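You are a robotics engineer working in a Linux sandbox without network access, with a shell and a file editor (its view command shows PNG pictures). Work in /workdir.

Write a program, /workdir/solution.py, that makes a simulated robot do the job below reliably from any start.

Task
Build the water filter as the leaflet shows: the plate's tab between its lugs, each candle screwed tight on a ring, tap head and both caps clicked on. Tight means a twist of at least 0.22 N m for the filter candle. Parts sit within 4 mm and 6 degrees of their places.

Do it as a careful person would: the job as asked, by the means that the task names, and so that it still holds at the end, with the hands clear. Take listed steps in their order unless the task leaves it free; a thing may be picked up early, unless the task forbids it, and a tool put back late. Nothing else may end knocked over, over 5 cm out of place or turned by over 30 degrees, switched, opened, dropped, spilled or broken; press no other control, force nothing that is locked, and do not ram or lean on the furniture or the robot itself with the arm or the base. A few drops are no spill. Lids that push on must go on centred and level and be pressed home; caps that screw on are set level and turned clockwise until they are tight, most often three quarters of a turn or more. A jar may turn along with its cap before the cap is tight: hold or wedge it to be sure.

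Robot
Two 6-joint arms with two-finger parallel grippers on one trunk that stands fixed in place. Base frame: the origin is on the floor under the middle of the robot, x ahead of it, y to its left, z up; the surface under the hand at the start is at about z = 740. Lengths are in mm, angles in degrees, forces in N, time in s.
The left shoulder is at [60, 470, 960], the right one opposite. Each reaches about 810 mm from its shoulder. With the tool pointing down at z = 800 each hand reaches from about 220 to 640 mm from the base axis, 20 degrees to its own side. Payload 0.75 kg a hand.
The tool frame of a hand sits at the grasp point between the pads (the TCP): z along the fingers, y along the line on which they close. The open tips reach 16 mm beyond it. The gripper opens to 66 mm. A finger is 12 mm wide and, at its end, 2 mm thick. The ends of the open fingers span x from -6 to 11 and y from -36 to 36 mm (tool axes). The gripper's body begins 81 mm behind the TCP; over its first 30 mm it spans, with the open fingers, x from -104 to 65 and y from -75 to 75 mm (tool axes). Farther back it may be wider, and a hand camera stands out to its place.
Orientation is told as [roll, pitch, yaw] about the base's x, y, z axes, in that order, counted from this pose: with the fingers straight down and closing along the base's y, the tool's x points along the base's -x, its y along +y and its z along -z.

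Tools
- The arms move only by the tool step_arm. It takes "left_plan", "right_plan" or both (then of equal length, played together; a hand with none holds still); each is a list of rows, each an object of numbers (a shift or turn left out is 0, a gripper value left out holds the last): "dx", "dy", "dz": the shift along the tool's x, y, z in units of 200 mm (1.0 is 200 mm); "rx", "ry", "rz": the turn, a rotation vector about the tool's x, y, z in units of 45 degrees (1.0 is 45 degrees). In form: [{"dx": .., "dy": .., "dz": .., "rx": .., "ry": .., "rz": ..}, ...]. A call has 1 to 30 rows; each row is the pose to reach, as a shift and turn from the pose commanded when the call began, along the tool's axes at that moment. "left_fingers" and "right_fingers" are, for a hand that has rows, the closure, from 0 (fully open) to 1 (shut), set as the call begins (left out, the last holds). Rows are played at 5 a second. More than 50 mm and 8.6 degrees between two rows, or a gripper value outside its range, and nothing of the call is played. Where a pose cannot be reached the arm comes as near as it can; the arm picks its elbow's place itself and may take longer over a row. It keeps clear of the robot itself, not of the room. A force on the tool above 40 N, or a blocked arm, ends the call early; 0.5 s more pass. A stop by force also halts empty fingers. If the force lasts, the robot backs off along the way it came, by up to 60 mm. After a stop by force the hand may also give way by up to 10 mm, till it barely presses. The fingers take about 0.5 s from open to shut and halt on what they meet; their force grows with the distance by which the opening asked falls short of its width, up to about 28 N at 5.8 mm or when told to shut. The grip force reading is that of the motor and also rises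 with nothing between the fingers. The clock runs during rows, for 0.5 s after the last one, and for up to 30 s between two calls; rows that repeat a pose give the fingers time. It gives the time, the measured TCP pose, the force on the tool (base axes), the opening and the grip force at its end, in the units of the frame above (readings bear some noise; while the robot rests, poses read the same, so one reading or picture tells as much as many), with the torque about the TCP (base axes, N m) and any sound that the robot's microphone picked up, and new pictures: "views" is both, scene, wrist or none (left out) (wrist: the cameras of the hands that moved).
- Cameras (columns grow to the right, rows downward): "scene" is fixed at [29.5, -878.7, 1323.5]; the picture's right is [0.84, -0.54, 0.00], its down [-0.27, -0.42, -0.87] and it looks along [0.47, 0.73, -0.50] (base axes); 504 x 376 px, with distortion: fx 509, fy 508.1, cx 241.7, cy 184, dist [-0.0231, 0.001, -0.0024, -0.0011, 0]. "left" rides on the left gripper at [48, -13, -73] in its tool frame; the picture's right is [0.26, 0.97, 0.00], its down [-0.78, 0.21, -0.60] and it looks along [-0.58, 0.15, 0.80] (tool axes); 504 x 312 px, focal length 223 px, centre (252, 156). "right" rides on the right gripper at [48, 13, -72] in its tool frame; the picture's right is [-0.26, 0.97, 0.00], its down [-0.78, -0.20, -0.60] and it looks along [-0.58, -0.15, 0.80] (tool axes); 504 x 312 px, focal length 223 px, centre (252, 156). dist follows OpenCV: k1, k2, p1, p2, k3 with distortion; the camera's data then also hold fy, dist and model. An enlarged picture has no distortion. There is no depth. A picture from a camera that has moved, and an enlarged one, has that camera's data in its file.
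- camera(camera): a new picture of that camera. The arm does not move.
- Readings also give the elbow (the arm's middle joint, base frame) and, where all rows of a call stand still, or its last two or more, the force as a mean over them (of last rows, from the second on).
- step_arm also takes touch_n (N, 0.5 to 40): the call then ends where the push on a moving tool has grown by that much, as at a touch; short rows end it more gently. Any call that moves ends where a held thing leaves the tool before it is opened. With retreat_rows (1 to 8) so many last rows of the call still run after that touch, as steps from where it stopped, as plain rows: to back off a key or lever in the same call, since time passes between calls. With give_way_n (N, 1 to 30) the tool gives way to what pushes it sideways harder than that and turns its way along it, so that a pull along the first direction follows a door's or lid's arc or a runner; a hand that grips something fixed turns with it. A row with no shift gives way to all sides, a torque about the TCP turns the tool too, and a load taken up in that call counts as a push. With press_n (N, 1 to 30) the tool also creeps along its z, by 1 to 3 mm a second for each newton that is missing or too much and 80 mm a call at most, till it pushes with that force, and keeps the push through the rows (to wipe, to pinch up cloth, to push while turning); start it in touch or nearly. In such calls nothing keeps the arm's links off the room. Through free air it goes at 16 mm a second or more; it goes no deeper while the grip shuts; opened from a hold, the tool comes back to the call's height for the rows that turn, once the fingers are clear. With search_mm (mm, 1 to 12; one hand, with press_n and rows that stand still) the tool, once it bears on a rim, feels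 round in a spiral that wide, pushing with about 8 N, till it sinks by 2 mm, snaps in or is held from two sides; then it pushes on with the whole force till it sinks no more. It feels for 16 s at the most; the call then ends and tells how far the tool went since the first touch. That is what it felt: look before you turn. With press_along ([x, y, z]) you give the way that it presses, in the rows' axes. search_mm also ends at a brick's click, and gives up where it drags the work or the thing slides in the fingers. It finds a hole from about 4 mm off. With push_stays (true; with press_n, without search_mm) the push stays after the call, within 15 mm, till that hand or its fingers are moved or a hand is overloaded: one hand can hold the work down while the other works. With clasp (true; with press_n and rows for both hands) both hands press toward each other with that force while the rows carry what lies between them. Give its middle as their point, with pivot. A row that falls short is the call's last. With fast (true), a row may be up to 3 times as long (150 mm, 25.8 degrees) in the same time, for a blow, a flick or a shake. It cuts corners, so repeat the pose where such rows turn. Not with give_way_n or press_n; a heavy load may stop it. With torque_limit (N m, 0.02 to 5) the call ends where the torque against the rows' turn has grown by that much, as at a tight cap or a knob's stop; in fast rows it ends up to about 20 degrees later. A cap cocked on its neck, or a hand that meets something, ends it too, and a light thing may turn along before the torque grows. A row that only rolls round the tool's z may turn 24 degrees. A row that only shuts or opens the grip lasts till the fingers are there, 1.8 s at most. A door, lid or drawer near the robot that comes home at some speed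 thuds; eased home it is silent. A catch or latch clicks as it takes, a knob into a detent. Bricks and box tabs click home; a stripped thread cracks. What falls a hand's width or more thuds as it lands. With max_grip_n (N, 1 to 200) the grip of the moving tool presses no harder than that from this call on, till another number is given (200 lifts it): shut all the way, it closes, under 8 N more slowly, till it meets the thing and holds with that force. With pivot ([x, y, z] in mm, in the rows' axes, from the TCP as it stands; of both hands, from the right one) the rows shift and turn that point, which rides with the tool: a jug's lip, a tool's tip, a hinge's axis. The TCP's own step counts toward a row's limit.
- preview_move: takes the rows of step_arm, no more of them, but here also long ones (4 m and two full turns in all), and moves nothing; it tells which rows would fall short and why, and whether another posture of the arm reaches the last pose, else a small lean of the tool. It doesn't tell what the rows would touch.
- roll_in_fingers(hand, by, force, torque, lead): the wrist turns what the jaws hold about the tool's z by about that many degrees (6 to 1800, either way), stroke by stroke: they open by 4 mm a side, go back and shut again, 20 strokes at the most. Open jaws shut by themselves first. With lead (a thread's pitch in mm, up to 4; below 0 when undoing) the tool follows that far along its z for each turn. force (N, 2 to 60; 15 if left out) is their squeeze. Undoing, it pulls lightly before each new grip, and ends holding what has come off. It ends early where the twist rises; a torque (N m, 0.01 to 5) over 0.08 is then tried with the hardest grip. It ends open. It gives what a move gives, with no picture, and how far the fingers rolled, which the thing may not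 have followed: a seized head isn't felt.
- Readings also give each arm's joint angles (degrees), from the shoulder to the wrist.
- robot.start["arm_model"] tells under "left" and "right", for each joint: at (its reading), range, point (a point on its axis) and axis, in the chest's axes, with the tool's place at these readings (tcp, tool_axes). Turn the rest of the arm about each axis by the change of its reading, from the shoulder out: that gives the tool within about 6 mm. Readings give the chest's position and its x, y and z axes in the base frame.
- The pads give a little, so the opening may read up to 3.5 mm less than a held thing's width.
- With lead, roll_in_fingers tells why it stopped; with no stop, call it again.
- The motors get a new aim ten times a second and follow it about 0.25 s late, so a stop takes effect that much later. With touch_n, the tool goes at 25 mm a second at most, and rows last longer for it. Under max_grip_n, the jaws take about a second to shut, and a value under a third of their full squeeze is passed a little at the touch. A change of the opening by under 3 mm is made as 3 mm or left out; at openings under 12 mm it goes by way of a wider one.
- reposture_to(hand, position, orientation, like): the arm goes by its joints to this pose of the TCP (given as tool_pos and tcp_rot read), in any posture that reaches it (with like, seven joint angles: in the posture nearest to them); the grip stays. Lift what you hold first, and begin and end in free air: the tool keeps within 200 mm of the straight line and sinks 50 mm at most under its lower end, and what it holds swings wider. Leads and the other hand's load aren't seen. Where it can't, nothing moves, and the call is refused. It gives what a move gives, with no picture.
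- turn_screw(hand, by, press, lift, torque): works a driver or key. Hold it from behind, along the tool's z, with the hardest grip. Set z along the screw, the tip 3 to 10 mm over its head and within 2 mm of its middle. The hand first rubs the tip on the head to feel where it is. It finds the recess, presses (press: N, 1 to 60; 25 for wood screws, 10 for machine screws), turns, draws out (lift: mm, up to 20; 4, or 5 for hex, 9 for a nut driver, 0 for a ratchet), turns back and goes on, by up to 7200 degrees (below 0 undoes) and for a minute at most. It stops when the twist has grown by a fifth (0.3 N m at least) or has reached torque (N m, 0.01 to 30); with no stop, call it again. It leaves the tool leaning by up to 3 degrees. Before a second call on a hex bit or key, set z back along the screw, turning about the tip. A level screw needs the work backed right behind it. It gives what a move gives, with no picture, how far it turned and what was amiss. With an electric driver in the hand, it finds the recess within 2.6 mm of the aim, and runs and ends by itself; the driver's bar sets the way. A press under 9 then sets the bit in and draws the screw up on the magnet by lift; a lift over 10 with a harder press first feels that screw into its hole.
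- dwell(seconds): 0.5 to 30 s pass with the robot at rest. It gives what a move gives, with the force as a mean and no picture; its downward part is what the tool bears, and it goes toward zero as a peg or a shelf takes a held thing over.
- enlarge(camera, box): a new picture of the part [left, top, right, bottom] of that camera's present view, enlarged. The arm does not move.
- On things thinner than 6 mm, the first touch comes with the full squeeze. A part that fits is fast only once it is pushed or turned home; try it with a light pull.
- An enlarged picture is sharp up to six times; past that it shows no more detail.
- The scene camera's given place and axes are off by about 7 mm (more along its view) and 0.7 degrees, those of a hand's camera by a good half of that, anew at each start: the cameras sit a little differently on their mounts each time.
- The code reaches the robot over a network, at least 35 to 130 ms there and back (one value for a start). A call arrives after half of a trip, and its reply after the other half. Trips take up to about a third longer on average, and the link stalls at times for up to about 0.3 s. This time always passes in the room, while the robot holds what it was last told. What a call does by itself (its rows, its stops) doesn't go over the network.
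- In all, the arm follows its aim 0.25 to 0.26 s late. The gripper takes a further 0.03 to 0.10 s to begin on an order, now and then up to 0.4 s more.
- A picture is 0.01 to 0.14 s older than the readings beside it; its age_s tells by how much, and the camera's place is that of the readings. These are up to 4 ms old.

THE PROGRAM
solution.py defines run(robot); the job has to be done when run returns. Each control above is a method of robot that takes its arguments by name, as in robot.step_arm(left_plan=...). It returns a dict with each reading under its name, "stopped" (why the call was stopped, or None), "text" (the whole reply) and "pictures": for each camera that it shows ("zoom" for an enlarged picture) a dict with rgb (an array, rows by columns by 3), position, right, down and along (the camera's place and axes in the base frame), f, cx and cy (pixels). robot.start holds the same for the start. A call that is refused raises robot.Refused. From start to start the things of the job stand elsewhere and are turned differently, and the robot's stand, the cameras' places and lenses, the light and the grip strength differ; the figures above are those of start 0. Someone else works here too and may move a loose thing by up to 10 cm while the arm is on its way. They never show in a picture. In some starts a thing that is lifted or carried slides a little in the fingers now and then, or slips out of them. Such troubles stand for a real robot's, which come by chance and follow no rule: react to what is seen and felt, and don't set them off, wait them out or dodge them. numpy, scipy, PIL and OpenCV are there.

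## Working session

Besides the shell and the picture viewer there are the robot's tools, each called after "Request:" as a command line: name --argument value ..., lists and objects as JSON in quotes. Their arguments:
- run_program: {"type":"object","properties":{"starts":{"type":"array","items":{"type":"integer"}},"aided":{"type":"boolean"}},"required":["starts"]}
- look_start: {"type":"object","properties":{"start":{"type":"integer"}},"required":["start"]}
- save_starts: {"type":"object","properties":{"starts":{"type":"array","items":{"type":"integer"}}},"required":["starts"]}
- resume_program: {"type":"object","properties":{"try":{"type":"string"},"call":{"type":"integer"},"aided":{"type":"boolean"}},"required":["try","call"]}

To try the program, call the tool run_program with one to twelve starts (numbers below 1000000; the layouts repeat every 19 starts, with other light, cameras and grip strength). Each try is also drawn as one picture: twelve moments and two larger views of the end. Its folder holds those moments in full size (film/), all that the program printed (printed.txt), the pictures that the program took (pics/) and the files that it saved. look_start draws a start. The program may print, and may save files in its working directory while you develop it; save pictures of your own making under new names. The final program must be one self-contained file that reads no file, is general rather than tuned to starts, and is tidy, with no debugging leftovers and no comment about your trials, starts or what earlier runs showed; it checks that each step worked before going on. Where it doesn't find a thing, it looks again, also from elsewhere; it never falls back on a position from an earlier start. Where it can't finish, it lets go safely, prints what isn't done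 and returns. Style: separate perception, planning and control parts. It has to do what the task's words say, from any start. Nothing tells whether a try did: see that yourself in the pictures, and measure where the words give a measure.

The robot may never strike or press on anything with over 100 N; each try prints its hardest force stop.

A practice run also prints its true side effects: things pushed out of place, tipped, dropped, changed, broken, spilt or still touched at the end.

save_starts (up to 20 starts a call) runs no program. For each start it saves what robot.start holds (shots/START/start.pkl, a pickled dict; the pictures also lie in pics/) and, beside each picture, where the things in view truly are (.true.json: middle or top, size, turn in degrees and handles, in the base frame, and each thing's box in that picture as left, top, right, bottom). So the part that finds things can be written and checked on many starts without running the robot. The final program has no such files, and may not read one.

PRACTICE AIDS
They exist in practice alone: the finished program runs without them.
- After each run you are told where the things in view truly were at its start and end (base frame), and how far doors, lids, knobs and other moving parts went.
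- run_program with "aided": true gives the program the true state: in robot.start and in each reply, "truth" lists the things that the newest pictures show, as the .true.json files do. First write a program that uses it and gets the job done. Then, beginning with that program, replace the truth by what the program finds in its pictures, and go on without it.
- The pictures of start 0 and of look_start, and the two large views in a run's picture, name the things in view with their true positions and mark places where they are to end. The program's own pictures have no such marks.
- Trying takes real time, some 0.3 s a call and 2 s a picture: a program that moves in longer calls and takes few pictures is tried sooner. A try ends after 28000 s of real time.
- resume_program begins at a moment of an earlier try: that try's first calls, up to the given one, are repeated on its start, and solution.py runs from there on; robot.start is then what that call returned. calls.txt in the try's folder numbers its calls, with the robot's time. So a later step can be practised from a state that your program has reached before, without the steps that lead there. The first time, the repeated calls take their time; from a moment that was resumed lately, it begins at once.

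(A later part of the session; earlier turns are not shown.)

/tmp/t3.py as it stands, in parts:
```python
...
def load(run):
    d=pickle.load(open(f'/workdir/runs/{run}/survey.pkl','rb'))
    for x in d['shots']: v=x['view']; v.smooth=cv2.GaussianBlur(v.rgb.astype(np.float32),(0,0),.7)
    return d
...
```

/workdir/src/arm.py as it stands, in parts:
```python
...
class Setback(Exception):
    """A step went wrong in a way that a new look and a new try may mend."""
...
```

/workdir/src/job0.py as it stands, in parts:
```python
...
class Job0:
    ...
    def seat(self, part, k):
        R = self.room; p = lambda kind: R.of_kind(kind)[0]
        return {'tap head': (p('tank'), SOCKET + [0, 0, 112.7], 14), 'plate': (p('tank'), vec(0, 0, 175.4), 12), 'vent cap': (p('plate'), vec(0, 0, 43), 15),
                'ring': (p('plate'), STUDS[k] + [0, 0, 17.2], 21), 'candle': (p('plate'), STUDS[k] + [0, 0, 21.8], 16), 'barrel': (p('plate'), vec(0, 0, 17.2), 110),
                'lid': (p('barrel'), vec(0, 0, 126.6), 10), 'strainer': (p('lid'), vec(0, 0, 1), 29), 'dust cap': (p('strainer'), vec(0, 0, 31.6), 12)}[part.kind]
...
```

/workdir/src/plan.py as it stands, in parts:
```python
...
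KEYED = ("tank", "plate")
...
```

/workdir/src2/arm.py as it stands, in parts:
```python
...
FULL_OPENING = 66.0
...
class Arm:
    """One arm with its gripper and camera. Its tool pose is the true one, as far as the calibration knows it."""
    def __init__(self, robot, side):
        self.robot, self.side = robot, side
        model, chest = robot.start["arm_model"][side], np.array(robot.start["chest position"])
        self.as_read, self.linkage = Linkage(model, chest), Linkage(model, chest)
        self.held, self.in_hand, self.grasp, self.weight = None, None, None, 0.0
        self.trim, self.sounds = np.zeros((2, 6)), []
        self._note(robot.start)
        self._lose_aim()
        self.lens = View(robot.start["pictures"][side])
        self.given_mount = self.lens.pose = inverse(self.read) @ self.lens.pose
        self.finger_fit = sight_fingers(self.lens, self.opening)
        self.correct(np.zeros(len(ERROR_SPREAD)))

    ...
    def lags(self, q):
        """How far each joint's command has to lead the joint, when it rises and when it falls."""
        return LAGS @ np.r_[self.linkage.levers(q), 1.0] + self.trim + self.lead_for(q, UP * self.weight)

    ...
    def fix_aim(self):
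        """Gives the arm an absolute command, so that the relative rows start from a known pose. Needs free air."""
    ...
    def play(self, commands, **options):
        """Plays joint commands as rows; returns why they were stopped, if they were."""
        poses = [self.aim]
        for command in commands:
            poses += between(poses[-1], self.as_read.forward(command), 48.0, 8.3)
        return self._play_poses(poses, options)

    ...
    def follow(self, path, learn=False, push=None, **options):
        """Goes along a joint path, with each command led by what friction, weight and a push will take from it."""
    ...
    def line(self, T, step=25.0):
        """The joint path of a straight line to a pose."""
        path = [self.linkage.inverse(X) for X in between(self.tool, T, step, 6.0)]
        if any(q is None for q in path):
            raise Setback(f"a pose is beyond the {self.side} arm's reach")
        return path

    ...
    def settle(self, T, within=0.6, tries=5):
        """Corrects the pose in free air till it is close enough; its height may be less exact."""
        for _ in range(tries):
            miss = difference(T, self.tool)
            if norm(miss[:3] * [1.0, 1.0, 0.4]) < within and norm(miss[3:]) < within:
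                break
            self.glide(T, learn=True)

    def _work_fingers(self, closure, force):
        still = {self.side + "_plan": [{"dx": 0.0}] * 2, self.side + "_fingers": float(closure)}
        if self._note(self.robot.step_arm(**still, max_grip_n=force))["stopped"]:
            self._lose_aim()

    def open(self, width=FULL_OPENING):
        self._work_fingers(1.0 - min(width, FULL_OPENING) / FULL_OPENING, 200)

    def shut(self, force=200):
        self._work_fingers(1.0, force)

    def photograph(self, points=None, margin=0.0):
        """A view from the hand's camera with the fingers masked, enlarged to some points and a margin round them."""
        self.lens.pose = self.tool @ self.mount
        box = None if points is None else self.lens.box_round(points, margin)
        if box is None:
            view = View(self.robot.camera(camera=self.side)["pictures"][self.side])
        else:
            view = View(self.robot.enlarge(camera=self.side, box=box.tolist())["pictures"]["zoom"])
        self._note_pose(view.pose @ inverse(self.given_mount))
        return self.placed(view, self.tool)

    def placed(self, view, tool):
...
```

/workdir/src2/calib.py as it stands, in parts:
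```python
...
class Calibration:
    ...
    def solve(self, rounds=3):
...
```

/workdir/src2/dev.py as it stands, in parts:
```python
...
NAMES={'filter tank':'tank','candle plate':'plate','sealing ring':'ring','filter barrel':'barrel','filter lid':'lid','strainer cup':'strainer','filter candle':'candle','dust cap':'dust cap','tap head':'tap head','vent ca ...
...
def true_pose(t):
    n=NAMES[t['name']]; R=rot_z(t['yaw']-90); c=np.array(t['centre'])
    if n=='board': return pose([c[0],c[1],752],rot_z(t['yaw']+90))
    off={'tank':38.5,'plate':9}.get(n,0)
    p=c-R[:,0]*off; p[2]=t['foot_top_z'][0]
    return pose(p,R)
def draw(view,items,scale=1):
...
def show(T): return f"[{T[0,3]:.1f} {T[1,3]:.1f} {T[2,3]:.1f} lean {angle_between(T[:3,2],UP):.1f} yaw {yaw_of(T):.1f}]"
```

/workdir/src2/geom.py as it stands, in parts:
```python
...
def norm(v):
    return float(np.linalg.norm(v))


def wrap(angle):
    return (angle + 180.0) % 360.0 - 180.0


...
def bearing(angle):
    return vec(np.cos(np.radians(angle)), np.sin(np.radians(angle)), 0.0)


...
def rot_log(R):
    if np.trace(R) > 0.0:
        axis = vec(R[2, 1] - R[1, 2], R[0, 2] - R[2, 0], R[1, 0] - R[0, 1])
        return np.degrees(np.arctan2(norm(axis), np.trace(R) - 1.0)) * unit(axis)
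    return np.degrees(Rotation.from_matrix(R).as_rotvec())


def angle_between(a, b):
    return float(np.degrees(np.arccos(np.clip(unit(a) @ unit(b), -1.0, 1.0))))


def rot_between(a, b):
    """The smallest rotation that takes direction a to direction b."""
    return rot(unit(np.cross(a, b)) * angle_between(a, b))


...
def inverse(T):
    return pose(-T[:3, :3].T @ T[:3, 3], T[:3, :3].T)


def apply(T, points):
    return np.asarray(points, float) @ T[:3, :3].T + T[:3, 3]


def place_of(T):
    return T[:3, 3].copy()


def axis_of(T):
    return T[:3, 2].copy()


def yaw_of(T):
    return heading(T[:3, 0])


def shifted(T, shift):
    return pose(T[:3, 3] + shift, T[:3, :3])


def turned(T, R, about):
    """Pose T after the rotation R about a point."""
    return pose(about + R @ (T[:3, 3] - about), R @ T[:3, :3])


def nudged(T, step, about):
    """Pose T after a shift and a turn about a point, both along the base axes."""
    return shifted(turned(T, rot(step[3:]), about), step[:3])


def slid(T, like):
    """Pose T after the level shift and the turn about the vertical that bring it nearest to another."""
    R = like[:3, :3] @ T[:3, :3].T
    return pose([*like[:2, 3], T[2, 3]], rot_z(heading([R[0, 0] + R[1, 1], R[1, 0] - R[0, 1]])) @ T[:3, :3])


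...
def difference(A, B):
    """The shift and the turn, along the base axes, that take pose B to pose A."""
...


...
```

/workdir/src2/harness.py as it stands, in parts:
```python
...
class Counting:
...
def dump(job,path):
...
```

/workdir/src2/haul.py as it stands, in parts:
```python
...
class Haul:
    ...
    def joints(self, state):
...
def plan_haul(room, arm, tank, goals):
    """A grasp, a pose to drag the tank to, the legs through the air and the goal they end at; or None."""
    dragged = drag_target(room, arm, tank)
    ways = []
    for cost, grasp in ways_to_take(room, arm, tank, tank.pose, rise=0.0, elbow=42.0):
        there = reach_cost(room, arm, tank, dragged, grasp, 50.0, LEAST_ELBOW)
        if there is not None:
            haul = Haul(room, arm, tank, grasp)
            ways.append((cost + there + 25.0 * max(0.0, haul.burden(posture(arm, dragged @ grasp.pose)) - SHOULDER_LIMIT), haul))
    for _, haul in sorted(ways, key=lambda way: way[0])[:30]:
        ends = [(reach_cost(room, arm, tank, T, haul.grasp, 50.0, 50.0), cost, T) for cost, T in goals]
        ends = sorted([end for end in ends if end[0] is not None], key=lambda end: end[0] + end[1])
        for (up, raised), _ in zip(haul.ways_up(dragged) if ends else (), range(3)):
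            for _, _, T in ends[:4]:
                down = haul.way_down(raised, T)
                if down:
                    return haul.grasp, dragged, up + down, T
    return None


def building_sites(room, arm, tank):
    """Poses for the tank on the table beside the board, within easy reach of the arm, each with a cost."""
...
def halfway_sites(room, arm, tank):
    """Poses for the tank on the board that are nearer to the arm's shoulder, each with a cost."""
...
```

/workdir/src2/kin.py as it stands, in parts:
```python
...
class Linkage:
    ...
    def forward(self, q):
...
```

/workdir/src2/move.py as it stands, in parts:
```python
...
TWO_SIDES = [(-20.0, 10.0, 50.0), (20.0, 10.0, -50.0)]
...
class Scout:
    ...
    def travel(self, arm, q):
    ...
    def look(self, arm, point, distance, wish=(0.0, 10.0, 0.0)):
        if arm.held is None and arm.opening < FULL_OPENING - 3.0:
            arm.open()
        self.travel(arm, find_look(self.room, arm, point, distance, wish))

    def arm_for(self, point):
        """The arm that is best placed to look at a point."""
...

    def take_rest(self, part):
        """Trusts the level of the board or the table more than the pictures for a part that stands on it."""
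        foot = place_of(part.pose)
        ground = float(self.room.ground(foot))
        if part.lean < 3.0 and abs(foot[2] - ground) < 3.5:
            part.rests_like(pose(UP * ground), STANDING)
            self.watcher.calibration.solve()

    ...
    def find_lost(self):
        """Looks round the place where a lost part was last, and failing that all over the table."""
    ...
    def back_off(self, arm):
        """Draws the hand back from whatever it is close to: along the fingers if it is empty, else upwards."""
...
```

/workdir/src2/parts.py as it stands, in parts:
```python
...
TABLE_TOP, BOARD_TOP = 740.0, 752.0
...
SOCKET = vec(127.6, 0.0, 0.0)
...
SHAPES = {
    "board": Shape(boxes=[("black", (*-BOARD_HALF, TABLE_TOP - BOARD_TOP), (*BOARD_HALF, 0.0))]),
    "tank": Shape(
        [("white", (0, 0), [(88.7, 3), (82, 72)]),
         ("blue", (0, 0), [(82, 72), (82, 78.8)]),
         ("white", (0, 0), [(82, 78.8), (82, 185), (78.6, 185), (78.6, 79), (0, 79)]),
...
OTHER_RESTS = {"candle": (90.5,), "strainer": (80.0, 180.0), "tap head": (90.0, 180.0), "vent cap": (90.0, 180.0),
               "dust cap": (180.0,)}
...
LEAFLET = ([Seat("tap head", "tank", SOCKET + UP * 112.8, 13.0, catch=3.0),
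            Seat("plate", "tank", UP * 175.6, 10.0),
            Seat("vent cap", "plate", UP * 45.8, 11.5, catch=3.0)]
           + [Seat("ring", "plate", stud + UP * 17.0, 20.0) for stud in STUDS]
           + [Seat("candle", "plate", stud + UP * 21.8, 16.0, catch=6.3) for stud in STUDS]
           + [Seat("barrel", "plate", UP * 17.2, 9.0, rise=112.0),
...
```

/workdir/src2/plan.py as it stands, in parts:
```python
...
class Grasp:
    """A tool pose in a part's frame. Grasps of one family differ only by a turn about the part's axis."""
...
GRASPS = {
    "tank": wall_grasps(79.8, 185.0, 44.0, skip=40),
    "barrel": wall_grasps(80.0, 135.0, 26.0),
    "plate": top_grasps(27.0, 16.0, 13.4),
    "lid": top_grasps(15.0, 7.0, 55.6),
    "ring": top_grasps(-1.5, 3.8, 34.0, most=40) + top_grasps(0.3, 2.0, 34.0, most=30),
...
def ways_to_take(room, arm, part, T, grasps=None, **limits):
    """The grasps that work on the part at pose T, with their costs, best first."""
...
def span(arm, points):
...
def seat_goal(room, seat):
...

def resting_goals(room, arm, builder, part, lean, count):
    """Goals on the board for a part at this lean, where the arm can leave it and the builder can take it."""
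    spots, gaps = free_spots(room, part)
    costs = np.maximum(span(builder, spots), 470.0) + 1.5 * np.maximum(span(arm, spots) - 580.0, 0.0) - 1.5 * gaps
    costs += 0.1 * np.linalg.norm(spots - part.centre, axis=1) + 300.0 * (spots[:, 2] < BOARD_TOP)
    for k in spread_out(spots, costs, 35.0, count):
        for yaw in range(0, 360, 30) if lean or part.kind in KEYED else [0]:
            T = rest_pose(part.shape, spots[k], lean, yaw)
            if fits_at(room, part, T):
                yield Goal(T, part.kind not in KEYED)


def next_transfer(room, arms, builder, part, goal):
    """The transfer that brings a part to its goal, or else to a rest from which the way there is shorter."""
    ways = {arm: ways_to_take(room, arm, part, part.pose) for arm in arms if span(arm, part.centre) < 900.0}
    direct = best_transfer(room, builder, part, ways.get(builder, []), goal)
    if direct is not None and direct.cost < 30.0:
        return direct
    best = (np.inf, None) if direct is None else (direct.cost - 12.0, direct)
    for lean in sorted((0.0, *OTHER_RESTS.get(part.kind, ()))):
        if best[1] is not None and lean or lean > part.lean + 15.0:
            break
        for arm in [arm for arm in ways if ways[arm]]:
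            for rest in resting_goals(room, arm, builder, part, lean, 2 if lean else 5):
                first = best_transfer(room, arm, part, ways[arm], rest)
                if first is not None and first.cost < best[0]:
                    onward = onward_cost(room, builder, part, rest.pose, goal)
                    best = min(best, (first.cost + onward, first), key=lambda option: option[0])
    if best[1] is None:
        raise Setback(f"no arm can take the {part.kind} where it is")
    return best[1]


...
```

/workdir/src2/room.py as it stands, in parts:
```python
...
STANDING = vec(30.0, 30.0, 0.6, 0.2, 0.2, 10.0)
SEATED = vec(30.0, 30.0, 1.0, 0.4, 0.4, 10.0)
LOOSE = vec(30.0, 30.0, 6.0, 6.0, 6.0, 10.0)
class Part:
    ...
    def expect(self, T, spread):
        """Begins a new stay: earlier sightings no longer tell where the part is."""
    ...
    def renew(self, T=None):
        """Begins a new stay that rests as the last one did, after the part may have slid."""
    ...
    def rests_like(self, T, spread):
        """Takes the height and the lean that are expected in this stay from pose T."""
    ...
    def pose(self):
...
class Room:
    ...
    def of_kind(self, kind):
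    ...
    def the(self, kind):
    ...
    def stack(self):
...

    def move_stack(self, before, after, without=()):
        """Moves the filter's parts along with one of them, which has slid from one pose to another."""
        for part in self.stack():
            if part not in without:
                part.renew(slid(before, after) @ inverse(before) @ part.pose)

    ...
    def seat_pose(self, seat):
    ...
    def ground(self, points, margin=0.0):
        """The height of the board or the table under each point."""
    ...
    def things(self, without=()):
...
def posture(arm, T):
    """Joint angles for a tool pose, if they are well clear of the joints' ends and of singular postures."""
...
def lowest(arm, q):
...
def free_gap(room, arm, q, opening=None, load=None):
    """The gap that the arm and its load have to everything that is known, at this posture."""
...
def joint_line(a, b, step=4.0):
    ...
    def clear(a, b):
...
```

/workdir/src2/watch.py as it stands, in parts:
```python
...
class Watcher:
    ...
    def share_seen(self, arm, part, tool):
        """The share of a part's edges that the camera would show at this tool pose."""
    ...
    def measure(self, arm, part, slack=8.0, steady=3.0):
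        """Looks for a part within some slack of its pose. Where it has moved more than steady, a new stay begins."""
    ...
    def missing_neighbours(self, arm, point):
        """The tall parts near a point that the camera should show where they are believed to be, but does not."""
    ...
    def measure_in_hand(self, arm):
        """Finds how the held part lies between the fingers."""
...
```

```bash
cd /workdir/src2; cat > work.py <<'EOF'
from move import *

# =============================================================================
# Control: taking, carrying and fitting parts
# =============================================================================

GRIP = {"ring": 6.0}
TANK_WEIGHT = 8.4
PITCH, THREAD, STROKE = 2.0, 1080.0, 240.0
TIGHT = 0.34  # N m above the twist of a candle that runs free, which leaves a margin over the 0.22 that are asked for

# Shifts and turns of a part, one after the other, when it lands on the rim of its seat.
PECKS = ([np.zeros(6)] * 2 + [np.r_[bearing(a) * 1.5, 0.0, 0.0, 1.5 * (-1) ** k] for k, a in enumerate((0, 180, 120, 300, 240, 60))]
         + [np.r_[bearing(a) * 3.0, 0.0, 0.0, 0.0] for a in (0, 180, 90, 270, 45, 225, 135, 315)])


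def aligned(arm, goal, any_turn):
    """The tool pose near the present one that has the held part at the goal pose."""
    held = (arm.tool @ arm.in_hand)[:3, :3]
    R = rot_between(held[:, 2], axis_of(goal)) @ held if any_turn else goal[:3, :3]
    return pose(place_of(goal), R) @ inverse(arm.in_hand)


def height_over(arm, T, axis):
    return float((place_of(arm.tool) - place_of(T)) @ axis)


def grasp_as_held(arm):
    return Grasp(object(), inverse(arm.in_hand), arm.grasp.width)


class Worker(Scout):
    """The two arms at work. The right one builds; the left one brings what the right cannot reach."""

    # ----- taking

    def confirm(self, arm, part, slack, steady):
        """Measures a part that is about to be taken; a plan that was made for it holds only if it has kept still."""
        before = part.pose
        if not self.watcher.measure(arm, part, slack):
            part.lost = True
            raise Setback(f"the {part.kind} is not where it was")
        change = difference(part.pose @ part.stay.middle, before @ part.stay.middle)
        if norm(change[:3]) > steady or angle_between(axis_of(part.pose), axis_of(before)) > steady:
            raise Setback(f"the {part.kind} has moved")

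    def review(self, part):
        """Looks from above whether a part and its tall neighbours are still where they were."""
        arm = self.arm_for(part.centre)
        self.look(arm, part.centre, max(240.0, 2.4 * part.shape.size))
        part.renew()
        self.confirm(arm, part, 20.0, 30.0)
        for neighbour in self.watcher.missing_neighbours(arm, part.centre):
            neighbour.lost = True
        self.find_lost()

    def approach(self, arm, part, grasp):
        """Goes to just before a grasp, measuring the part on the way."""
        tool = part.pose @ grasp.pose
        for distance in (np.clip(2.0 * part.shape.size - 30.0, 50.0, 130.0), min(part.shape.size + 30.0, 75.0), 50.0):
            q = posture(arm, shifted(tool, -axis_of(tool) * max(distance, 50.0)))
            if q is not None and free_gap(self.room, arm, q, FULL_OPENING) > 6.0:
                break
        arm.open()
        self.travel(arm, q)
        self.confirm(arm, part, 20.0, 12.0)
        tool = part.pose @ grasp.pose
        near = shifted(tool, -axis_of(tool) * 50.0)
        arm.glide(near)
        arm.settle(near, 1.5, 2)
        if distance > 60.0:
            self.confirm(arm, part, 10.0, 6.0)

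    def take_hold(self, arm, part, grasp):
        self.approach(arm, part, grasp)
        tool = part.pose @ grasp.pose
        arm.open(grasp.opening)
        arm.glide(tool, step=8.0)
        arm.settle(tool, 0.8, 2)
        arm.shut(GRIP.get(part.kind, 200))
        arm.take(part, grasp)
        self.check_grip(arm)

    def check_grip(self, arm):
        """Makes sure that the part is between the fingers; if it is not, it counts as lost."""
        part, width = arm.held, arm.grasp.width
        if not max(0.7 * width - 3.0, 0.8) < arm.opening < width + 8.0:
            arm.release()
            part.lost = True
            raise Setback(f"the {part.kind} is not between the fingers")

    def pick(self, arm, part, grasp):
        self.take_hold(arm, part, grasp)
        lifted = shifted(arm.tool, UP * 45.0)
        arm.glide(lifted, step=8.0)
        self.check_grip(arm)
        arm.trim += np.clip(arm.line(lifted)[-1] - arm.joints, -1.5, 1.5)
        self.watcher.measure_in_hand(arm)

    # ----- carrying and leaving

    def hold_over(self, arm, goal):
        """Carries the held part to high above its goal."""
        way = goal.way(self.room, arm, arm.held, grasp_as_held(arm))
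        if way is None:
            raise Setback(f"the {arm.held.kind} cannot be brought to its place as it is held")
        self.travel(arm, arm.linkage.inverse(shifted(way[1], UP * goal.rise)))
        self.check_grip(arm)
        return self.watcher.measure_in_hand(arm)

    def lower(self, arm, T, axis, beyond=7.0):
        """Goes down the axis, past pose T if need be, till the tool is held up; returns its height over T then."""
        aim = height = height_over(arm, T, axis)
        free = max(arm.force @ axis, 0.0)
        while height - aim < (2.5 if arm.force @ axis > free + 9.0 else 5.0) and height > -beyond:
            aim -= 2.5
            arm.glide(shifted(T, axis * aim))
            height = height_over(arm, T, axis)
        return height

    def let_go(self, arm, expected, spread):
        """Opens the fingers with no push on the part, and draws them back."""
        arm.held.expect(expected, spread)
        arm.release()
        arm.glide(shifted(arm.tool, -axis_of(arm.tool) * 50.0), step=10.0)

    def set_down(self, arm, goal):
        self.hold_over(arm, goal)
        tool = aligned(arm, goal.pose, goal.any_turn)
        arm.glide(shifted(tool, UP * 8.0), step=8.0)
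        arm.settle(shifted(tool, UP * 6.0), 1.5, 1)
        self.lower(arm, tool, UP)
        rest = slid(tool @ arm.in_hand, arm.tool @ arm.in_hand)
        self.let_go(arm, rest, STANDING if angle_between(axis_of(rest), UP) < 1.0 else LOOSE)

    def put_away(self, arm):
        """Sets the held part down on any free place to which it can be brought as it is held."""
        part, grasp = arm.held, grasp_as_held(arm)
        for lean in (0.0, *OTHER_RESTS.get(part.kind, ())):
            for goal in resting_goals(self.room, arm, self.right, part, lean, 10):
                if goal.way(self.room, arm, part, grasp) is not None:
                    return self.set_down(arm, goal)
        return self.let_down(arm)

    def let_down(self, arm):
        """Lowers the held part straight down till it rests on something, and leaves it there."""
        part = arm.held
        with contextlib.suppress(Setback):
            self.lower(arm, shifted(arm.tool, UP * (TABLE_TOP - lowest(arm, arm.joints))), UP)
        self.let_go(arm, arm.tool @ arm.in_hand, LOOSE)
        part.lost = True

    # ----- moving the tank

    def heave(self, arm, path):
        """Follows a path with the tank, and goes on after a stop that only its weight has caused."""
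        for _ in range(4):
            try:
                return arm.follow(path)
            except Setback:
                self.check_grip(arm)
                arm.fix_aim()
                nearest = int(np.argmin([np.abs(q - arm.joints).max() for q in path]))
                path = path[min(nearest + 1, len(path) - 1):]
        raise Setback("the tank is stuck")

    def haul(self, arm, tank, grasp, dragged, legs, goal):
        self.take_hold(arm, tank, grasp)
        self.heave(arm, arm.line(dragged @ grasp.pose, 8.0))
        arm.weight = TANK_WEIGHT
        for leg in legs:
            leg = np.array(leg)
            if np.ptp(leg[:, 1]) < 0.01 and abs(leg[0, 1] - arm.joints[1]) < 2.0:
                leg[:, 1] = arm.joints[1]
            self.heave(arm, list(leg))
        self.heave(arm, arm.line(shifted(goal @ grasp.pose, UP * 10.0), 5.0))
        arm.weight = 0.0
        self.heave(arm, arm.line(goal @ grasp.pose, 4.0))
        self.let_go(arm, goal, SEATED)

    # ----- fitting

    def lose_filter(self):
        for part in self.room.stack():
            part.lost = True
        raise Setback("the filter has moved")

    def measure_filter(self, arm, datum, steady):
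        """Measures one part of the filter and has the others follow it."""
        before, stay = datum.pose, datum.stay
        found = self.watcher.measure(arm, datum, 12.0, steady)
        if datum.stay is not stay:
            self.room.move_stack(before, datum.pose, [datum])
        return found

    def insert(self, arm, seat):
        """Lets the held part down into its seat, feeling round for it if it lands on the rim."""
        any_turn, datum = seat.kind not in KEYED, self.room.datum()
        self.hold_over(arm, seat_goal(self.room, seat))
        if self.watcher.share_seen(arm, datum, arm.tool) > 0.2 and not self.measure_filter(arm, datum, 2.0):
            self.lose_filter()
        goal = self.room.seat_pose(seat)
        axis = axis_of(goal)
        arm.glide(shifted(aligned(arm, goal, any_turn), axis * seat.rise))
        arm.sounds.clear()
        for peck in PECKS:
            arm.glide(shifted(aligned(arm, goal, any_turn), axis * (seat.entry + 12.0)), step=10.0)
            self.check_grip(arm)
            self.watcher.measure_in_hand(arm)
            home = aligned(arm, nudged(goal, peck, place_of(goal)), any_turn)
            arm.settle(shifted(home, axis * (seat.entry + 8.0)), 0.5)
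            arm.glide(shifted(home, axis * (seat.entry + 4.0)))
            arm.settle(shifted(home, axis * (seat.entry + 3.0)), 0.7, 2)
            height = self.lower(arm, home, axis)
            if height <= -7.0:
                arm.glide(shifted(home, axis * seat.rise), step=10.0)
                self.lose_filter()
            if height < seat.catch + 3.5:
                return home
        raise Setback(f"the {seat.kind} does not go into its place")

    def press(self, arm, axis):
        """Pushes harder and harder along the axis till a click is heard."""
        start, correction = arm.tool, np.zeros(6)
        for force in np.arange(9.0, 45.0, 3.0):
            if arm.clicked or arm.force @ axis > 33.0:
                break
            drift = difference(start, arm.tool)
            depth = drift[:3] @ axis
            correction += 0.5 * np.r_[drift[:3] - depth * axis, drift[3:]]
            arm.glide(shifted(nudged(start, correction, place_of(start)), -axis * (depth + 1.0)), push=-axis * force)
        return arm.clicked

    def regrip(self, arm, T):
        """Opens the fingers round the held part, winds the wrist back and takes hold again at about pose T."""
        arm.open(arm.grasp.width + 10.0)
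        arm.fix_aim()
        q = arm.line(T)[-1]
        q[5] = -arm.linkage.mirror * STROKE / 2
        arm.follow(joint_line(arm.joints, q))
        arm.settle(arm.linkage.forward(q), 0.8, 2)
        arm.shut()
        self.check_grip(arm)

    def tighten(self, arm, axis, free):
        """Turns on in small steps; tells whether the twist has grown to that of a tight candle."""
        twists = []
        for _ in range(16):
            arm.roll(0.8 if twists and twists[-1] > 0.12 else 1.5)
            twists.append(arm.moment @ axis - free)
            if len(twists) > 1 and min(twists[-2:]) > TIGHT - 0.08 and twists[-1] > TIGHT:
                return True
        return min(twists[-4:]) > TIGHT - 0.07

    def screw(self, arm, home, axis, left):
        """Screws the held candle down to its home pose, by about so many degrees, till it is tight."""
        foot = place_of(home @ arm.in_hand)
        centred = pose(foot + axis * ((place_of(home) - foot) @ axis), rot_between(axis_of(home), -axis) @ home[:3, :3])
        running = [0.08]
        while left > -THREAD:
            if arm.linkage.mirror * arm.joints[5] > STROKE / 2 - 45.0:
                self.regrip(arm, shifted(centred, axis * max(left, 0.0) / 360.0 * PITCH))
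            start, ending = arm.joints[5], left < 60.0
            if arm.aim_known:
                arm.follow([arm.joints], push=-axis * (12.0 if ending else 7.0))
            room_to_turn = STROKE / 2 + 30.0 - arm.linkage.mirror * start
            stopped = arm.roll(min(room_to_turn, 58.0 if ending else left - 30.0), 2.0 if ending else 8.3, torque_limit=0.22)
            left -= max(abs(arm.joints[5] - start), 20.0)
            free = float(np.median(running))
            if not stopped and arm.moment @ axis < free + 0.17:
                running.append(arm.moment @ axis)
            elif self.tighten(arm, axis, free):
                arm.open(arm.grasp.width + 10.0)
                return
        raise Setback("the candle does not get tight")

    def inspect(self, arm, part):
        """Measures a part on the filter from two sides, and the filter with it; tells whether the part is there."""
        room, datum = self.room, self.room.datum()
        datum.renew()
        seen = 0
        for wish in TWO_SIDES:
            self.look(arm, part.centre, max(140.0, 2.0 * part.shape.size), wish)
            seen += self.watcher.measure(arm, part, 8.0, 8.0)
            if not part.shape.clear and self.watcher.share_seen(arm, datum, arm.tool) > 0.2:
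                before = datum.pose
                self.watcher.measure(arm, datum, 8.0, 8.0)
                room.move_stack(before, datum.pose, [datum])
        return seen > 0
EOF
cat > job.py <<'EOF'
from work import *

# =============================================================================
# The job
# =============================================================================

ATTEMPTS = 8


def misfit(room, part, seat):
    """How far a part is beside and above its seat, and by how much it leans or is turned."""
    T = inverse(room.seat_pose(seat)) @ part.pose
    turn = norm(rot_log(T[:3, :3])) if seat.kind in KEYED else angle_between(axis_of(T), UP)
    return norm(T[:2, 3]), float(T[2, 3]), turn


def has_entered(room, part, seat):
    beside, above, turn = misfit(room, part, seat)
    return beside < 4.0 and abs(above) < seat.catch + 3.5 and turn < 6.0


def sits_well(room, part, seat, fast):
    """Whether a part is as near to its seat as it should be; one that has been felt to go fast may read less well."""
    beside, above, turn = misfit(room, part, seat)
    if fast:
        return beside < 4.0 and abs(above) < 4.0 and turn < 8.0
    return beside < 3.3 and abs(above) < 2.0 and turn < (4.0 if seat.kind in KEYED or part.shape.size < 60.0 else 1.5)


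class Job(Worker):
    """The leaflet's steps, each of which is checked and tried again if need be."""

    def steps(self):
        return ([(f"calibrating the {arm.side} arm", functools.partial(self.calibrate, arm)) for arm in self.arms]
                + [("finding the parts", self.survey), ("placing the tank", self.place_tank)]
                + [(f"fitting the {seat.kind}", functools.partial(self.install, seat)) for seat in LEAFLET])

    def place_tank(self):
        """Brings the tank to where the right arm can reach all over it with the fingers pointing down."""
        room, tank = self.room, self.room.the("tank")
        for _ in range(4):
            self.review(tank)
            if is_building_site(room, self.right, tank):
                return self.study(self.right, tank)
            self.haul(*next_haul(room, self.right, self.left, tank))
        raise Setback("the tank is not within reach yet")

    def fetch(self, seat):
        """Gets a part for a seat into the right hand, by way of rests on the board if need be."""
        room = self.room
        for _ in range(5):
            parts = sorted((part for part in room.of_kind(seat.kind) if not part.seat),
                           key=lambda part: span(self.right, part.centre) + 3.0 * min(part.lean, 20.0) ** 2)
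            goal, transfer = seat_goal(room, seat), None
            for part in parts:
                self.review(part)
                transfer = next_transfer(room, self.arms, self.right, part, goal)
                if transfer is not None:
                    break
            if transfer is None:
                raise Setback(f"no arm can take the {seat.kind} where it is")
            self.pick(transfer.arm, part, transfer.grasp)
            if transfer.goal is goal:
                return part
            self.set_down(transfer.arm, transfer.goal)
        raise Setback(f"the {seat.kind} is not within reach yet")

    def install(self, seat):
        """Puts a part into its seat, or goes on with one that has entered it, and makes it fast."""
        room, arm = self.room, self.right
        part = next((part for part in room.of_kind(seat.kind) if not part.seat and has_entered(room, part, seat)), None)
        if part is None or not seat.catch:
            part = self.fetch(seat)
            home, left = self.insert(arm, seat), THREAD
        else:
            self.take_hold(arm, part, grasp_in_seat(room, arm, part, seat))
            home, left = shifted(arm.tool, -UP * max(misfit(room, part, seat)[1] - 1.5, 0.0)), 0.0
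        axis, fast = axis_of(room.seat_pose(seat)), False
        try:
            if seat.screws:
                self.screw(arm, home, axis, left)
            fast = seat.screws or seat.clicks and self.press(arm, axis)
        finally:
            if arm.held is not None:
                self.let_go(arm, slid(room.seat_pose(seat), arm.tool @ arm.in_hand), LOOSE)
        if not self.inspect(arm, part) and not fast:
            part.lost = True
            raise Setback(f"the {seat.kind} does not show in its place")
        if not sits_well(room, part, seat, fast) or seat.clicks and not fast and misfit(room, part, seat)[1] > 0.7:
            raise Setback(f"the {seat.kind} does not sit right")
        part.seat = seat
        part.rests_like(room.seat_pose(seat), SEATED)
        self.watcher.calibration.solve()

    def free_hands(self):
        """Gets both hands empty and clear of things."""
        for arm in self.arms:
            if arm.held is not None:
                with contextlib.suppress(Setback):
                    self.check_grip(arm)
            if arm not in self.parked:
                self.back_off(arm)
            if arm.held is not None:
                self.put_away(arm)

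    def persist(self, name, step):
        """Tries a step till it works; tells whether it did."""
        for attempt in range(ATTEMPTS):
            try:
                if attempt:
                    self.free_hands()
                    if self.room.board is not None:
                        self.find_lost()
                step()
                return True
            except (Setback, self.right.robot.Refused) as setback:
                print(f"While {name}: {setback}.")
        return False

    def withdraw(self):
        """Leaves whatever the hands hold on a support, and parks them."""
        for arm in self.arms:
            for action in (lambda arm: self.free_hands(), lambda arm: arm.held and self.let_down(arm), self.park):
                with contextlib.suppress(Setback, arm.robot.Refused):
                    action(arm)


def run(robot):
    job = Job(robot)
    steps = job.steps()
    while steps and job.persist(*steps[0]):
        steps.pop(0)
    job.withdraw()
    print("Not done: " + ", ".join(name for name, _ in steps) + "." if steps else "The filter is built.")
EOF
python3 - <<'EOF'
import re
def sub(f,a,b):
    s=open(f).read(); assert s.count(a)==1,(f,a,s.count(a)); open(f,'w').write(s.replace(a,b))
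sub('arm.py','''    def open(self, width=FULL_OPENING):
        self._work_fingers(1.0 - min(width, FULL_OPENING) / FULL_OPENING, 200)

    def shut(self, force=200):
        self._work_fingers(1.0, force)
''','''    def open(self, width=FULL_OPENING):
        if abs(self.opening - width) > 3.0:
            self._work_fingers(1.0 - min(width, FULL_OPENING) / FULL_OPENING, 200)

    def shut(self, force=200):
        self._work_fingers(1.0, force)

    def take(self, part, grasp):
        self.held, self.grasp, self.in_hand, self.bare_trim = part, grasp, inverse(self.tool) @ part.pose, self.trim.copy()

    def release(self):
        """Takes all push off the held part and opens the fingers."""
        self.held, self.trim, self.weight = None, self.bare_trim, 0.0
        if self.aim_known:
            self.play([self.joints + self.lags(self.joints).mean(0)] * 2)
        self.open(self.grasp.opening)
''')
sub('arm.py','self.trim, self.sounds = np.zeros((2, 6)), []','self.trim, self.bare_trim, self.sounds = np.zeros((2, 6)), np.zeros((2, 6)), []')
sub('move.py','''        if arm.held is None and arm.opening < FULL_OPENING - 3.0:
            arm.open()''','''        if arm.held is None:
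            arm.open()''')
sub('move.py','''    def take_rest(self, part):''','''    def study(self, arm, part):
        """Measures a part from three sides."""
        part.renew()
        for wish in ((0.0, 0.0, 0.0), (20.0, 10.0, 80.0), (-20.0, 10.0, -80.0)):
            self.look(arm, part.centre, 2.0 * part.shape.size, wish)
            if not self.watcher.measure(arm, part, 20.0, 8.0):
                part.lost = True
                raise Setback(f"the {part.kind} is not where it was")

    def take_rest(self, part):''')
sub('room.py','''    def move_stack(self''','''    def datum(self):
        """The part of the filter that shows best from above."""
        return [part for part in self.stack() if part.kind in ("tank", "plate", "lid")][-1]

    def move_stack(self''')
sub('plan.py','''    if best[1] is None:
        raise Setback(f"no arm can take the {part.kind} where it is")
    return best[1]
''','''    return best[1]
''')
sub('plan.py','''    """The transfer that brings a part to its goal, or else to a rest from which the way there is shorter."""''','''    """The transfer that brings a part to its goal, or else to a rest from which the way there is shorter; or None."""''')
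sub('plan.py','''def resting_goals(''','''def grasp_in_seat(room, arm, part, seat):
    """The best grasp with which to press or screw a part that has entered its seat."""
    most_tilt = seat_goal(room, seat).most_tilt
    ways = ways_to_take(room, arm, part, part.pose, [grasp for grasp in GRASPS[part.kind] if grasp.tilt <= most_tilt])
    if not ways:
        raise Setback(f"the {part.kind} cannot be taken where it sits")
    return ways[0][1]


def resting_goals(''')
s=open('haul.py').read()
s=s.replace('''                    return haul.grasp, dragged, up + down, T''','''                    return arm, tank, haul.grasp, dragged, up + down, T''').replace('"""A grasp, a pose to drag the tank to, the legs through the air and the goal they end at; or None."""','"""The arm, the tank, a grasp, a pose to drag it to, the legs through the air and the goal they end at; or None."""')
s+='''

def is_building_site(room, arm, tank):
    spans = span(arm, apply(tank.pose, [np.zeros(3), SOCKET]))
    return room.ground(place_of(tank.pose)) == TABLE_TOP and 300.0 < spans[0] < 470.0 and 260.0 < spans[1] < 520.0


def next_haul(room, builder, helper, tank):
    """A plan to bring the tank to a building site, or else one that brings it nearer to the builder."""
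    plan = plan_haul(room, builder, tank, building_sites(room, builder, tank))
    for arm in (helper, builder):
        plan = plan or plan_haul(room, arm, tank, halfway_sites(room, builder, tank))
    if plan is None:
        raise Setback("there is no way to move the tank")
    return plan
'''
open('haul.py','w').write(s)
EOF
cat > devlog.py <<'EOF'
"""Development only: logging patches and the checkpoint runner."""
from job import *
from dev import *
import watch, work, harness, glob, contextlib, traceback, os
N=[0]; PICS=[True]
KIND={id(v):k for k,v in SHAPES.items()}
_best=watch.best_fit
def logged(shape,guesses,view,slack,spread,pivot=None,reach=0.0):
    t=time.process_time(); f=_best(shape,guesses,view,slack,spread,pivot,reach); N[0]+=1; kind=KIND.get(id(shape),'whole')
    if PICS[0]: cv2.imwrite(f'm{N[0]:03d}{kind[:4].strip()}.jpg',draw(view,[(shape,f.pose)]))
    print(f'  m{N[0]} {"hand " if pivot is not None else ""}{kind} {f.score:.2f}/{f.share:.2f} d',difference(f.pose,guesses[0]),'%.1fs'%(time.process_time()-t))
    return f
watch.best_fit=logged
_glide=Arm.glide
def glide(self,T,step=25.,**o):
    h=self.tool[2,3]; _glide(self,T,step,**o); d=difference(self.tool,T)
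    if abs(T[2,3]-h)<9 and ('push' in o or self.force[2]>9): print('    g z %.1f miss'%self.tool[2,3],d,'F',self.force,('push %.0f'%norm(o['push'])) if 'push' in o else '')
Arm.glide=glide
_roll=Arm.roll
def roll(self,a,*r,**o):
    r=_roll(self,a,*r,**o); print('     roll %.0f -> %.1f M %.2f z %.1f'%(a,self.joints[5],self.moment[2],self.tool[2,3]),self.force,r or ''); return r
Arm.roll=roll
def trace(cls,name,fmt=None,after=None):
    old=getattr(cls,name)
    def new(*a,**k):
        t=time.process_time()
        if fmt: print(' >',name,fmt(*a,**k))
        r=old(*a,**k)
        if after: print(' <',name,after(r,*a,**k),'%.0fs'%(time.process_time()-t))
        return r
    setattr(cls,name,new)
import job as J
trace(Job,'identify',None,lambda r,s,p,g:(p.kind,r,len(g),show(g[0]),show(p.pose)))
trace(Job,'review',lambda s,p:(p.kind,show(p.pose)))
trace(Job,'take_hold',lambda s,a,p,g:(a.side,p.kind,g.family,show(p.pose),'call',a.robot.n),lambda r,s,a,p,g:('open',a.opening))
trace(Job,'set_down',lambda s,a,g:(a.side,show(g.pose)))
trace(Job,'lower',None,lambda r,*a,**k:'%.1f'%r)
trace(Job,'press',None,lambda r,s,a,x:(r,a.sounds))
trace(Job,'put_away',lambda s,a:a.side); trace(Job,'let_down',lambda s,a:a.side)
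trace(J,'next_transfer',None,lambda r,room,arms,b,p,g:r and (r.arm.side,'%.1f'%r.cost,r.grasp.family,r.goal is g))
trace(J,'next_haul',None,lambda r,*a:(r[0].side,r[2].family,show(r[3]),show(r[5])))
trace(J,'sits_well',None,lambda r,room,p,seat,fast:('SEATED',p.kind,r,fast,show(inverse(room.seat_pose(seat))@p.pose)))
def compare(job,truth):
    for t in truth:
        k=NAMES.get(t['name'])
        if k is None: continue
        if k=='board':
            if job.room.board is not None: print('   board',show(job.room.board),show(true_pose(t)))
            continue
        c=np.array(t['centre']); mid=lambda p:apply(p.pose,p.shape.hull)
        p=min(job.room.of_kind(k),key=lambda p:norm(p.centre-c)); box=(mid(p).min(0)+mid(p).max(0))/2
        d=(place_of(p.pose)-place_of(true_pose(t))) if t['tilt']<1 else box-c
        print('   %-9s'%k,'LOST' if p.lost else '',d,'lean %.1f true %.1f'%(p.lean,t['tilt']),'yaw err %.1f'%wrap(yaw_of(p.pose)-t['yaw']+90) if k in KEYED else '')
def runner(robot,resume=None,last=99):
    robot=harness.Counting(robot); first=0
    with open('log.txt','w',buffering=1) as f, contextlib.redirect_stdout(f):
        try:
            if resume:
                start=os.getcwd().split('_')[-1]
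                ck=glob.glob('/workdir/runs/%s_%s/ck%02d_*.pkl'%(resume[0],start,resume[1]))[0]; job=harness.load(ck,robot); first=resume[1]; robot.n=int(ck[:-4].split('_')[-1])
            else: job=Job(robot)
            steps=job.steps()
            for k in range(first,len(steps)+1):
                harness.dump(job,f'ck{k:02d}_{robot.n}.pkl'); print('== step',k,steps[k][0] if k<len(steps) else '','call',robot.n,'t',time.process_time()//1)
                if k==3 and 'truth' in robot.start and not resume: compare(job,robot.start['truth'])
                if k>=last: break
                if k==len(steps) or not job.persist(*steps[k]): job.withdraw(); print('END',k); break
        except Exception: traceback.print_exc(file=f)
    print(''.join(l for l in open('log.txt') if l.startswith(('While','END')) or 'Error' in l)[:600])
EOF
cat > ../solution.py <<'EOF'
import sys; sys.path[:0]=['/workdir/src2','/workdir']
import devlog
def run(robot): devlog.runner(robot,None,3)
EOF
cd /workdir && python3 -c "import solution" && echo ok
```

```text
ok
```

Request:
run_program --starts '[0]' --aided true

```text
start 0: the program ran to its end; ended at 351 s after 132 calls; force stops 0; side effects: none; picture: runs/035_start0/film.png
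truly, at the start (base frame, mm): filter tank middle [483.0, -94.0, 848.0], turned -88.0 degrees; candle plate middle [514.0, 113.0, 780.0], turned -88.0 degrees; sealing ring middle [401.0, -212.0, 762.0], turned -88.0 degrees; sealing ring middle [403.0, -282.0, 762.0], turned -88.0 degrees; sealing ring middle [406.0, -352.0, 762.0], turned -88.0 degrees; filter barrel middle [571.0, -299.0, 819.0], turned -92.0 degrees; filter lid middle [359.0, 232.0, 766.0], turned -88.0 degrees; strainer cup middle [581.0, 346.0, 768.0], turned 53.0 degrees; filter candle middle [589.0, -439.0, 776.0], turned 11.0 degrees; filter candle middle [505.0, -441.0, 776.0], turned -34.0 degrees; filter candle middle [400.0, -433.0, 776.0], turned 108.0 degrees; dust cap middle [320.0, 97.0, 760.0], turned -13.0 degrees; tap head middle [338.0, -4.0, 766.0], turned -88.0 degrees; vent cap middle [351.0, -246.0, 761.0], turned -16.0 degrees; black work board middle [451.0, -95.0, 754.0], turned -88.0 degrees
truly, at the end (base frame, mm): filter tank middle [483.0, -94.0, 848.0], turned -88.0 degrees; candle plate middle [514.0, 113.0, 780.0], turned -88.0 degrees; sealing ring middle [401.0, -212.0, 762.0], turned -88.0 degrees; sealing ring middle [403.0, -282.0, 762.0], turned -88.0 degrees; sealing ring middle [406.0, -352.0, 762.0], turned -88.0 degrees; filter barrel middle [571.0, -299.0, 819.0], turned -92.0 degrees; filter lid middle [359.0, 232.0, 766.0], turned -88.0 degrees; strainer cup middle [581.0, 346.0, 768.0], turned 53.0 degrees; filter candle middle [589.0, -439.0, 776.0], turned 11.0 degrees; filter candle middle [505.0, -441.0, 776.0], turned -34.0 degrees; filter candle middle [400.0, -433.0, 776.0], turned 108.0 degrees; dust cap middle [320.0, 97.0, 760.0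], turned -13.0 degrees; tap head middle [338.0, -4.0, 766.0], turned -88.0 degrees; vent cap middle [351.0, -246.0, 761.0], turned -16.0 degrees; black work board middle [451.0, -95.0, 754.0], turned -88.0 degrees
```

```bash
cd /workdir; cut -c1-170 runs/035_start0/log.txt | head -120
```

```text
== step 0 calibrating the right arm call 0 t 1.0
  m1 tank 0.62/0.99 d [-0.6 19.9  0.9  4.8  3.3  2.5] 0.2s
  m2 tank 0.62/0.99 d [-0.   0.   0.1  0.  -0.   0. ] 1.1s
  m3 tank 0.65/0.84 d [ 2.4 -3.4 -3.1  4.5  3.5  0.2] 0.3s
  m4 tank 0.65/0.98 d [ 8.3 -7.3 -0.2 -1.6 -0.2 -0.4] 0.1s
  m5 tank 0.64/0.87 d [ 3.6  1.3  5.3  0.8  0.  -0.3] 0.1s
  m6 tank 0.56/0.96 d [ 1.2 -0.5  0.1 -0.1 -0.3  0. ] 0.1s
  m7 tank 0.64/0.89 d [-0.2 -0.8  0.1 -0.1  0.3  0. ] 0.2s
  m8 tank 0.63/0.84 d [-0.1  0.2  0.1  0.1 -0.   0.1] 0.1s
== step 1 calibrating the left arm call 22 t 5.0
  m9 tank 0.66/0.75 d [-11.4   7.8   0.7  -1.    0.8   0.1] 0.1s
  m10 tank 0.62/0.87 d [-2.2 -2.8  1.7 -0.8  0.4 -0.5] 0.1s
  m11 tank 0.66/0.92 d [ 0.4  1.8 -0.6  0.2  0.  -0.1] 0.1s
  m12 tank 0.61/0.89 d [ 0.2 -1.6  0.6 -0.3  0.  -0. ] 0.3s
  m13 tank 0.63/0.96 d [ 0.3  0.1 -0.1  0.1  0.   0. ] 0.1s
  m14 tank 0.62/0.75 d [ 0.  -0.3  0.1 -0.  -0.1  0.1] 0.1s
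== step 2 finding the parts call 35 t 6.0
  m15 whole 0.66/1.00 d [ 3.2 -2.   1.4 -0.3 -0.3 -1.6] 0.1s
  m16 whole 0.71/1.00 d [-2.5 -0.2 -0.9  0.4  0.3  0.1] 0.1s
 < identify ('tank', True, 1, '[516.9 -92.8 752.0 lean 0.0 yaw -176.0]', '[517.8 -95.1 752.2 lean 0.0 yaw -177.9]') 0s
  m17 plate 0.70/0.93 d [-3.5 -5.8 -0.3  0.2  0.  -1.9] 0.1s
  m18 plate 0.71/0.88 d [ 0.4  1.  -0.2 -0.2  0.3 -0.1] 0.1s
 < identify ('plate', True, 1, '[524.9 115.2 752.0 lean 0.0 yaw -176.0]', '[521.6 110.0 751.9 lean 0.1 yaw -177.9]') 0s
  m19 lid 0.83/0.89 d [ 1.2  2.4  0.2  0.2 -0.2  0. ] 0.1s
  m20 lid 0.81/0.99 d [-0.3  0.2 -0.5 -0.1  0.1  0. ] 0.1s
 < identify ('lid', True, 1, '[356.9 227.2 752.0 lean 0.0 yaw 0.0]', '[357.7 229.7 752.0 lean 0.0 yaw -0.0]') 0s
  m21 barrel 0.74/0.90 d [ 1.1 -0.5  2.  -0.  -0.   2.2] 0.1s
  m22 barrel 0.25/0.93 d [ -5.6 -15.8  -0.2   0.4  -1.    0. ] 0.1s
  m23 barrel 0.80/0.82 d [ 0.9 -0.4  0.5  0.1 -0.  -0.9] 0.0s
 < identify ('barrel', True, 2, '[564.9 -300.8 752.0 lean 0.0 yaw 0.0]', '[566.6 -301.0 752.6 lean 0.1 yaw 2.0]') 0s
  m24 candle 0.77/1.00 d [ 2.1 -3.4 -0.6 -0.9  0.6 -2.9] 0.1s
  m25 candle 0.43/1.00 d [ 3.1  4.1 -3.3  2.2 -1.4 -1.6] 0.1s
  m26 candle 0.77/1.00 d [ 0.3 -1.6  0.2  0.4 -0.3  0.3] 0.0s
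 < identify ('candle', True, 1, '[525.8 -397.0 776.7 lean 90.5 yaw 58.5]', '[527.9 -401.1 775.9 lean 89.8 yaw -121.8]') 0s
  m27 candle 0.63/1.00 d [-1.1 -2.  -0.1  0.   0.   3.6] 0.2s
  m28 candle 0.42/1.00 d [-9.5  1.4 -2.7 -0.6  2.   3.2] 0.2s
  m29 candle 0.72/1.00 d [ 0.1 -0.9 -0.1  0.2 -0.6  0.2] 0.1s
 < identify ('candle', True, 1, '[346.3 -447.7 776.7 lean 90.5 yaw -166.0]', '[345.1 -450.1 775.9 lean 90.0 yaw 82.9]') 1s
  m30 candle 0.64/1.00 d [ 0.5  1.7 -0.7  0.8  0.1  2.9] 0.1s
  m31 candle 0.39/1.00 d [-3.1 -6.4 -3.2 -4.9 -0.8  2.5] 0.1s
  m32 candle 0.71/1.00 d [-0.1 -1.4  0.9 -0.2 -0.  -0.1] 0.1s
 < identify ('candle', True, 1, '[591.8 -491.9 776.7 lean 90.5 yaw -81.8]', '[592.4 -490.7 775.9 lean 89.8 yaw 103.2]') 0s
  m33 ring 0.71/1.00 d [-1.6 -2.8 -3.1 -0.1 -0.5 -0. ] 0.1s
  m34 ring 0.68/1.00 d [-0.3  3.4  0.1  1.   0.2 -0. ] 0.2s
 < identify ('ring', True, 1, '[403.2 -352.5 759.5 lean 0.0 yaw 0.0]', '[401.8 -353.7 757.9 lean 0.1 yaw -0.1]') 0s
  m35 ring 0.72/1.00 d [-0.3 -2.  -3.6 -0.3 -0.8 -0.1] 0.2s
  m36 ring 0.68/1.00 d [-0.9  2.7  0.8  1.4  1.1  0. ] 0.3s
 < identify ('ring', True, 1, '[398.2 -212.5 759.5 lean 0.0 yaw 0.0]', '[397.4 -213.2 757.6 lean 0.2 yaw 0.1]') 1s
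  m37 ring 0.71/1.00 d [-0.  -2.1 -3.3 -0.4 -0.5 -0. ] 0.1s
  m38 ring 0.68/1.00 d [-0.6  2.8  0.5  1.5  0.4 -0. ] 0.1s
 < identify ('ring', True, 1, '[400.7 -282.5 759.5 lean 0.0 yaw 0.0]', '[400.4 -283.2 757.7 lean 0.2 yaw -0.1]') 1s
  m39 dust cap 0.75/1.00 d [-0.3  1.1  0.3 -0.   0.2  0.1] 0.1s
  m40 dust cap 0.69/1.00 d [ 0.4 -0.1 -0.5  0.1 -0.4 -0. ] 0.1s
 < identify ('dust cap', True, 1, '[318.1 94.7 752.0 lean 0.0 yaw 0.0]', '[317.9 95.7 752.0 lean 0.0 yaw 0.1]') 0s
  m41 tap head 0.68/1.00 d [-0.6  1.5 -1.4 -0.1  0.1 -0. ] 0.3s
  m42 tap head 0.62/1.00 d [ 1.6  0.6 -0.8  0.2 -0.4 -0. ] 0.2s
 < identify ('tap head', True, 1, '[335.4 -7.8 752.0 lean 0.0 yaw 0.0]', '[335.3 -5.9 751.6 lean 0.0 yaw 0.0]') 1s
  m43 strainer 0.69/1.00 d [ 0.8 -3.6 -1.  -2.9 -1.5  1. ] 0.2s
  m44 strainer 0.58/1.00 d [-0.4  2.5  0.2  0.1  0.8 -0.2] 0.2s
 < identify ('strainer', True, 1, '[580.7 337.5 747.9 lean 22.0 yaw 90.0]', '[580.9 335.3 747.6 lean 24.8 yaw 90.5]') 1s
  m45 vent cap 0.68/1.00 d [ 1.4 -0.4 -1.7 -0.2 -0.2  0.1] 0.1s
  m46 vent cap 0.58/1.00 d [-0.4  0.2  1.2  0.8  0.3 -0.2] 0.2s
 < identify ('vent cap', True, 1, '[346.6 -246.6 752.0 lean 0.0 yaw 0.0]', '[347.7 -246.8 751.7 lean 0.0 yaw -0.3]') 1s
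== step 3 placing the tank call 132 t 54.0
   tank       [-3.7 -2.5  0.2] lean 0.0 true 0.0 yaw err 0.1
   plate      [-1.6 -2.3 -0.1] lean 0.1 true 0.0 yaw err 0.2
   ring       [-3.2 -0.6 -2. ] lean 0.2 true 0.0 
   ring       [-2.5 -1.  -1.9] lean 0.1 true 0.0 
   ring       [-3.3 -1.4 -1.8] lean 0.0 true 0.0 
   barrel     [-4.  -1.6  0.6] lean 0.1 true 0.0 
   lid        [-1.6 -1.4 -0. ] lean 0.0 true 0.0 
   strainer   [-0.7 -1.1 -0.8] lean 24.8 true 25.0 
   candle     [-3.4 -3.6  0. ] lean 89.9 true 90.0 
   candle     [-1.7  0.9  0.1] lean 89.7 true 90.0 
   candle     [-7.2 -4.2  0.8] lean 90.0 true 90.0 
   dust cap   [-2.4 -1.2  0.2] lean 0.0 true 0.0 
   tap head   [-2.8 -1.7 -0.4] lean 0.0 true 0.0 
   vent cap   [-3.3 -0.8 -0.3] lean 0.0 true 0.0 
   board [448.9 -96.8 752.0 lean 0.0 yaw 1.9] [451.0 -95.0 752.0 lean 0.0 yaw 2.0]
```

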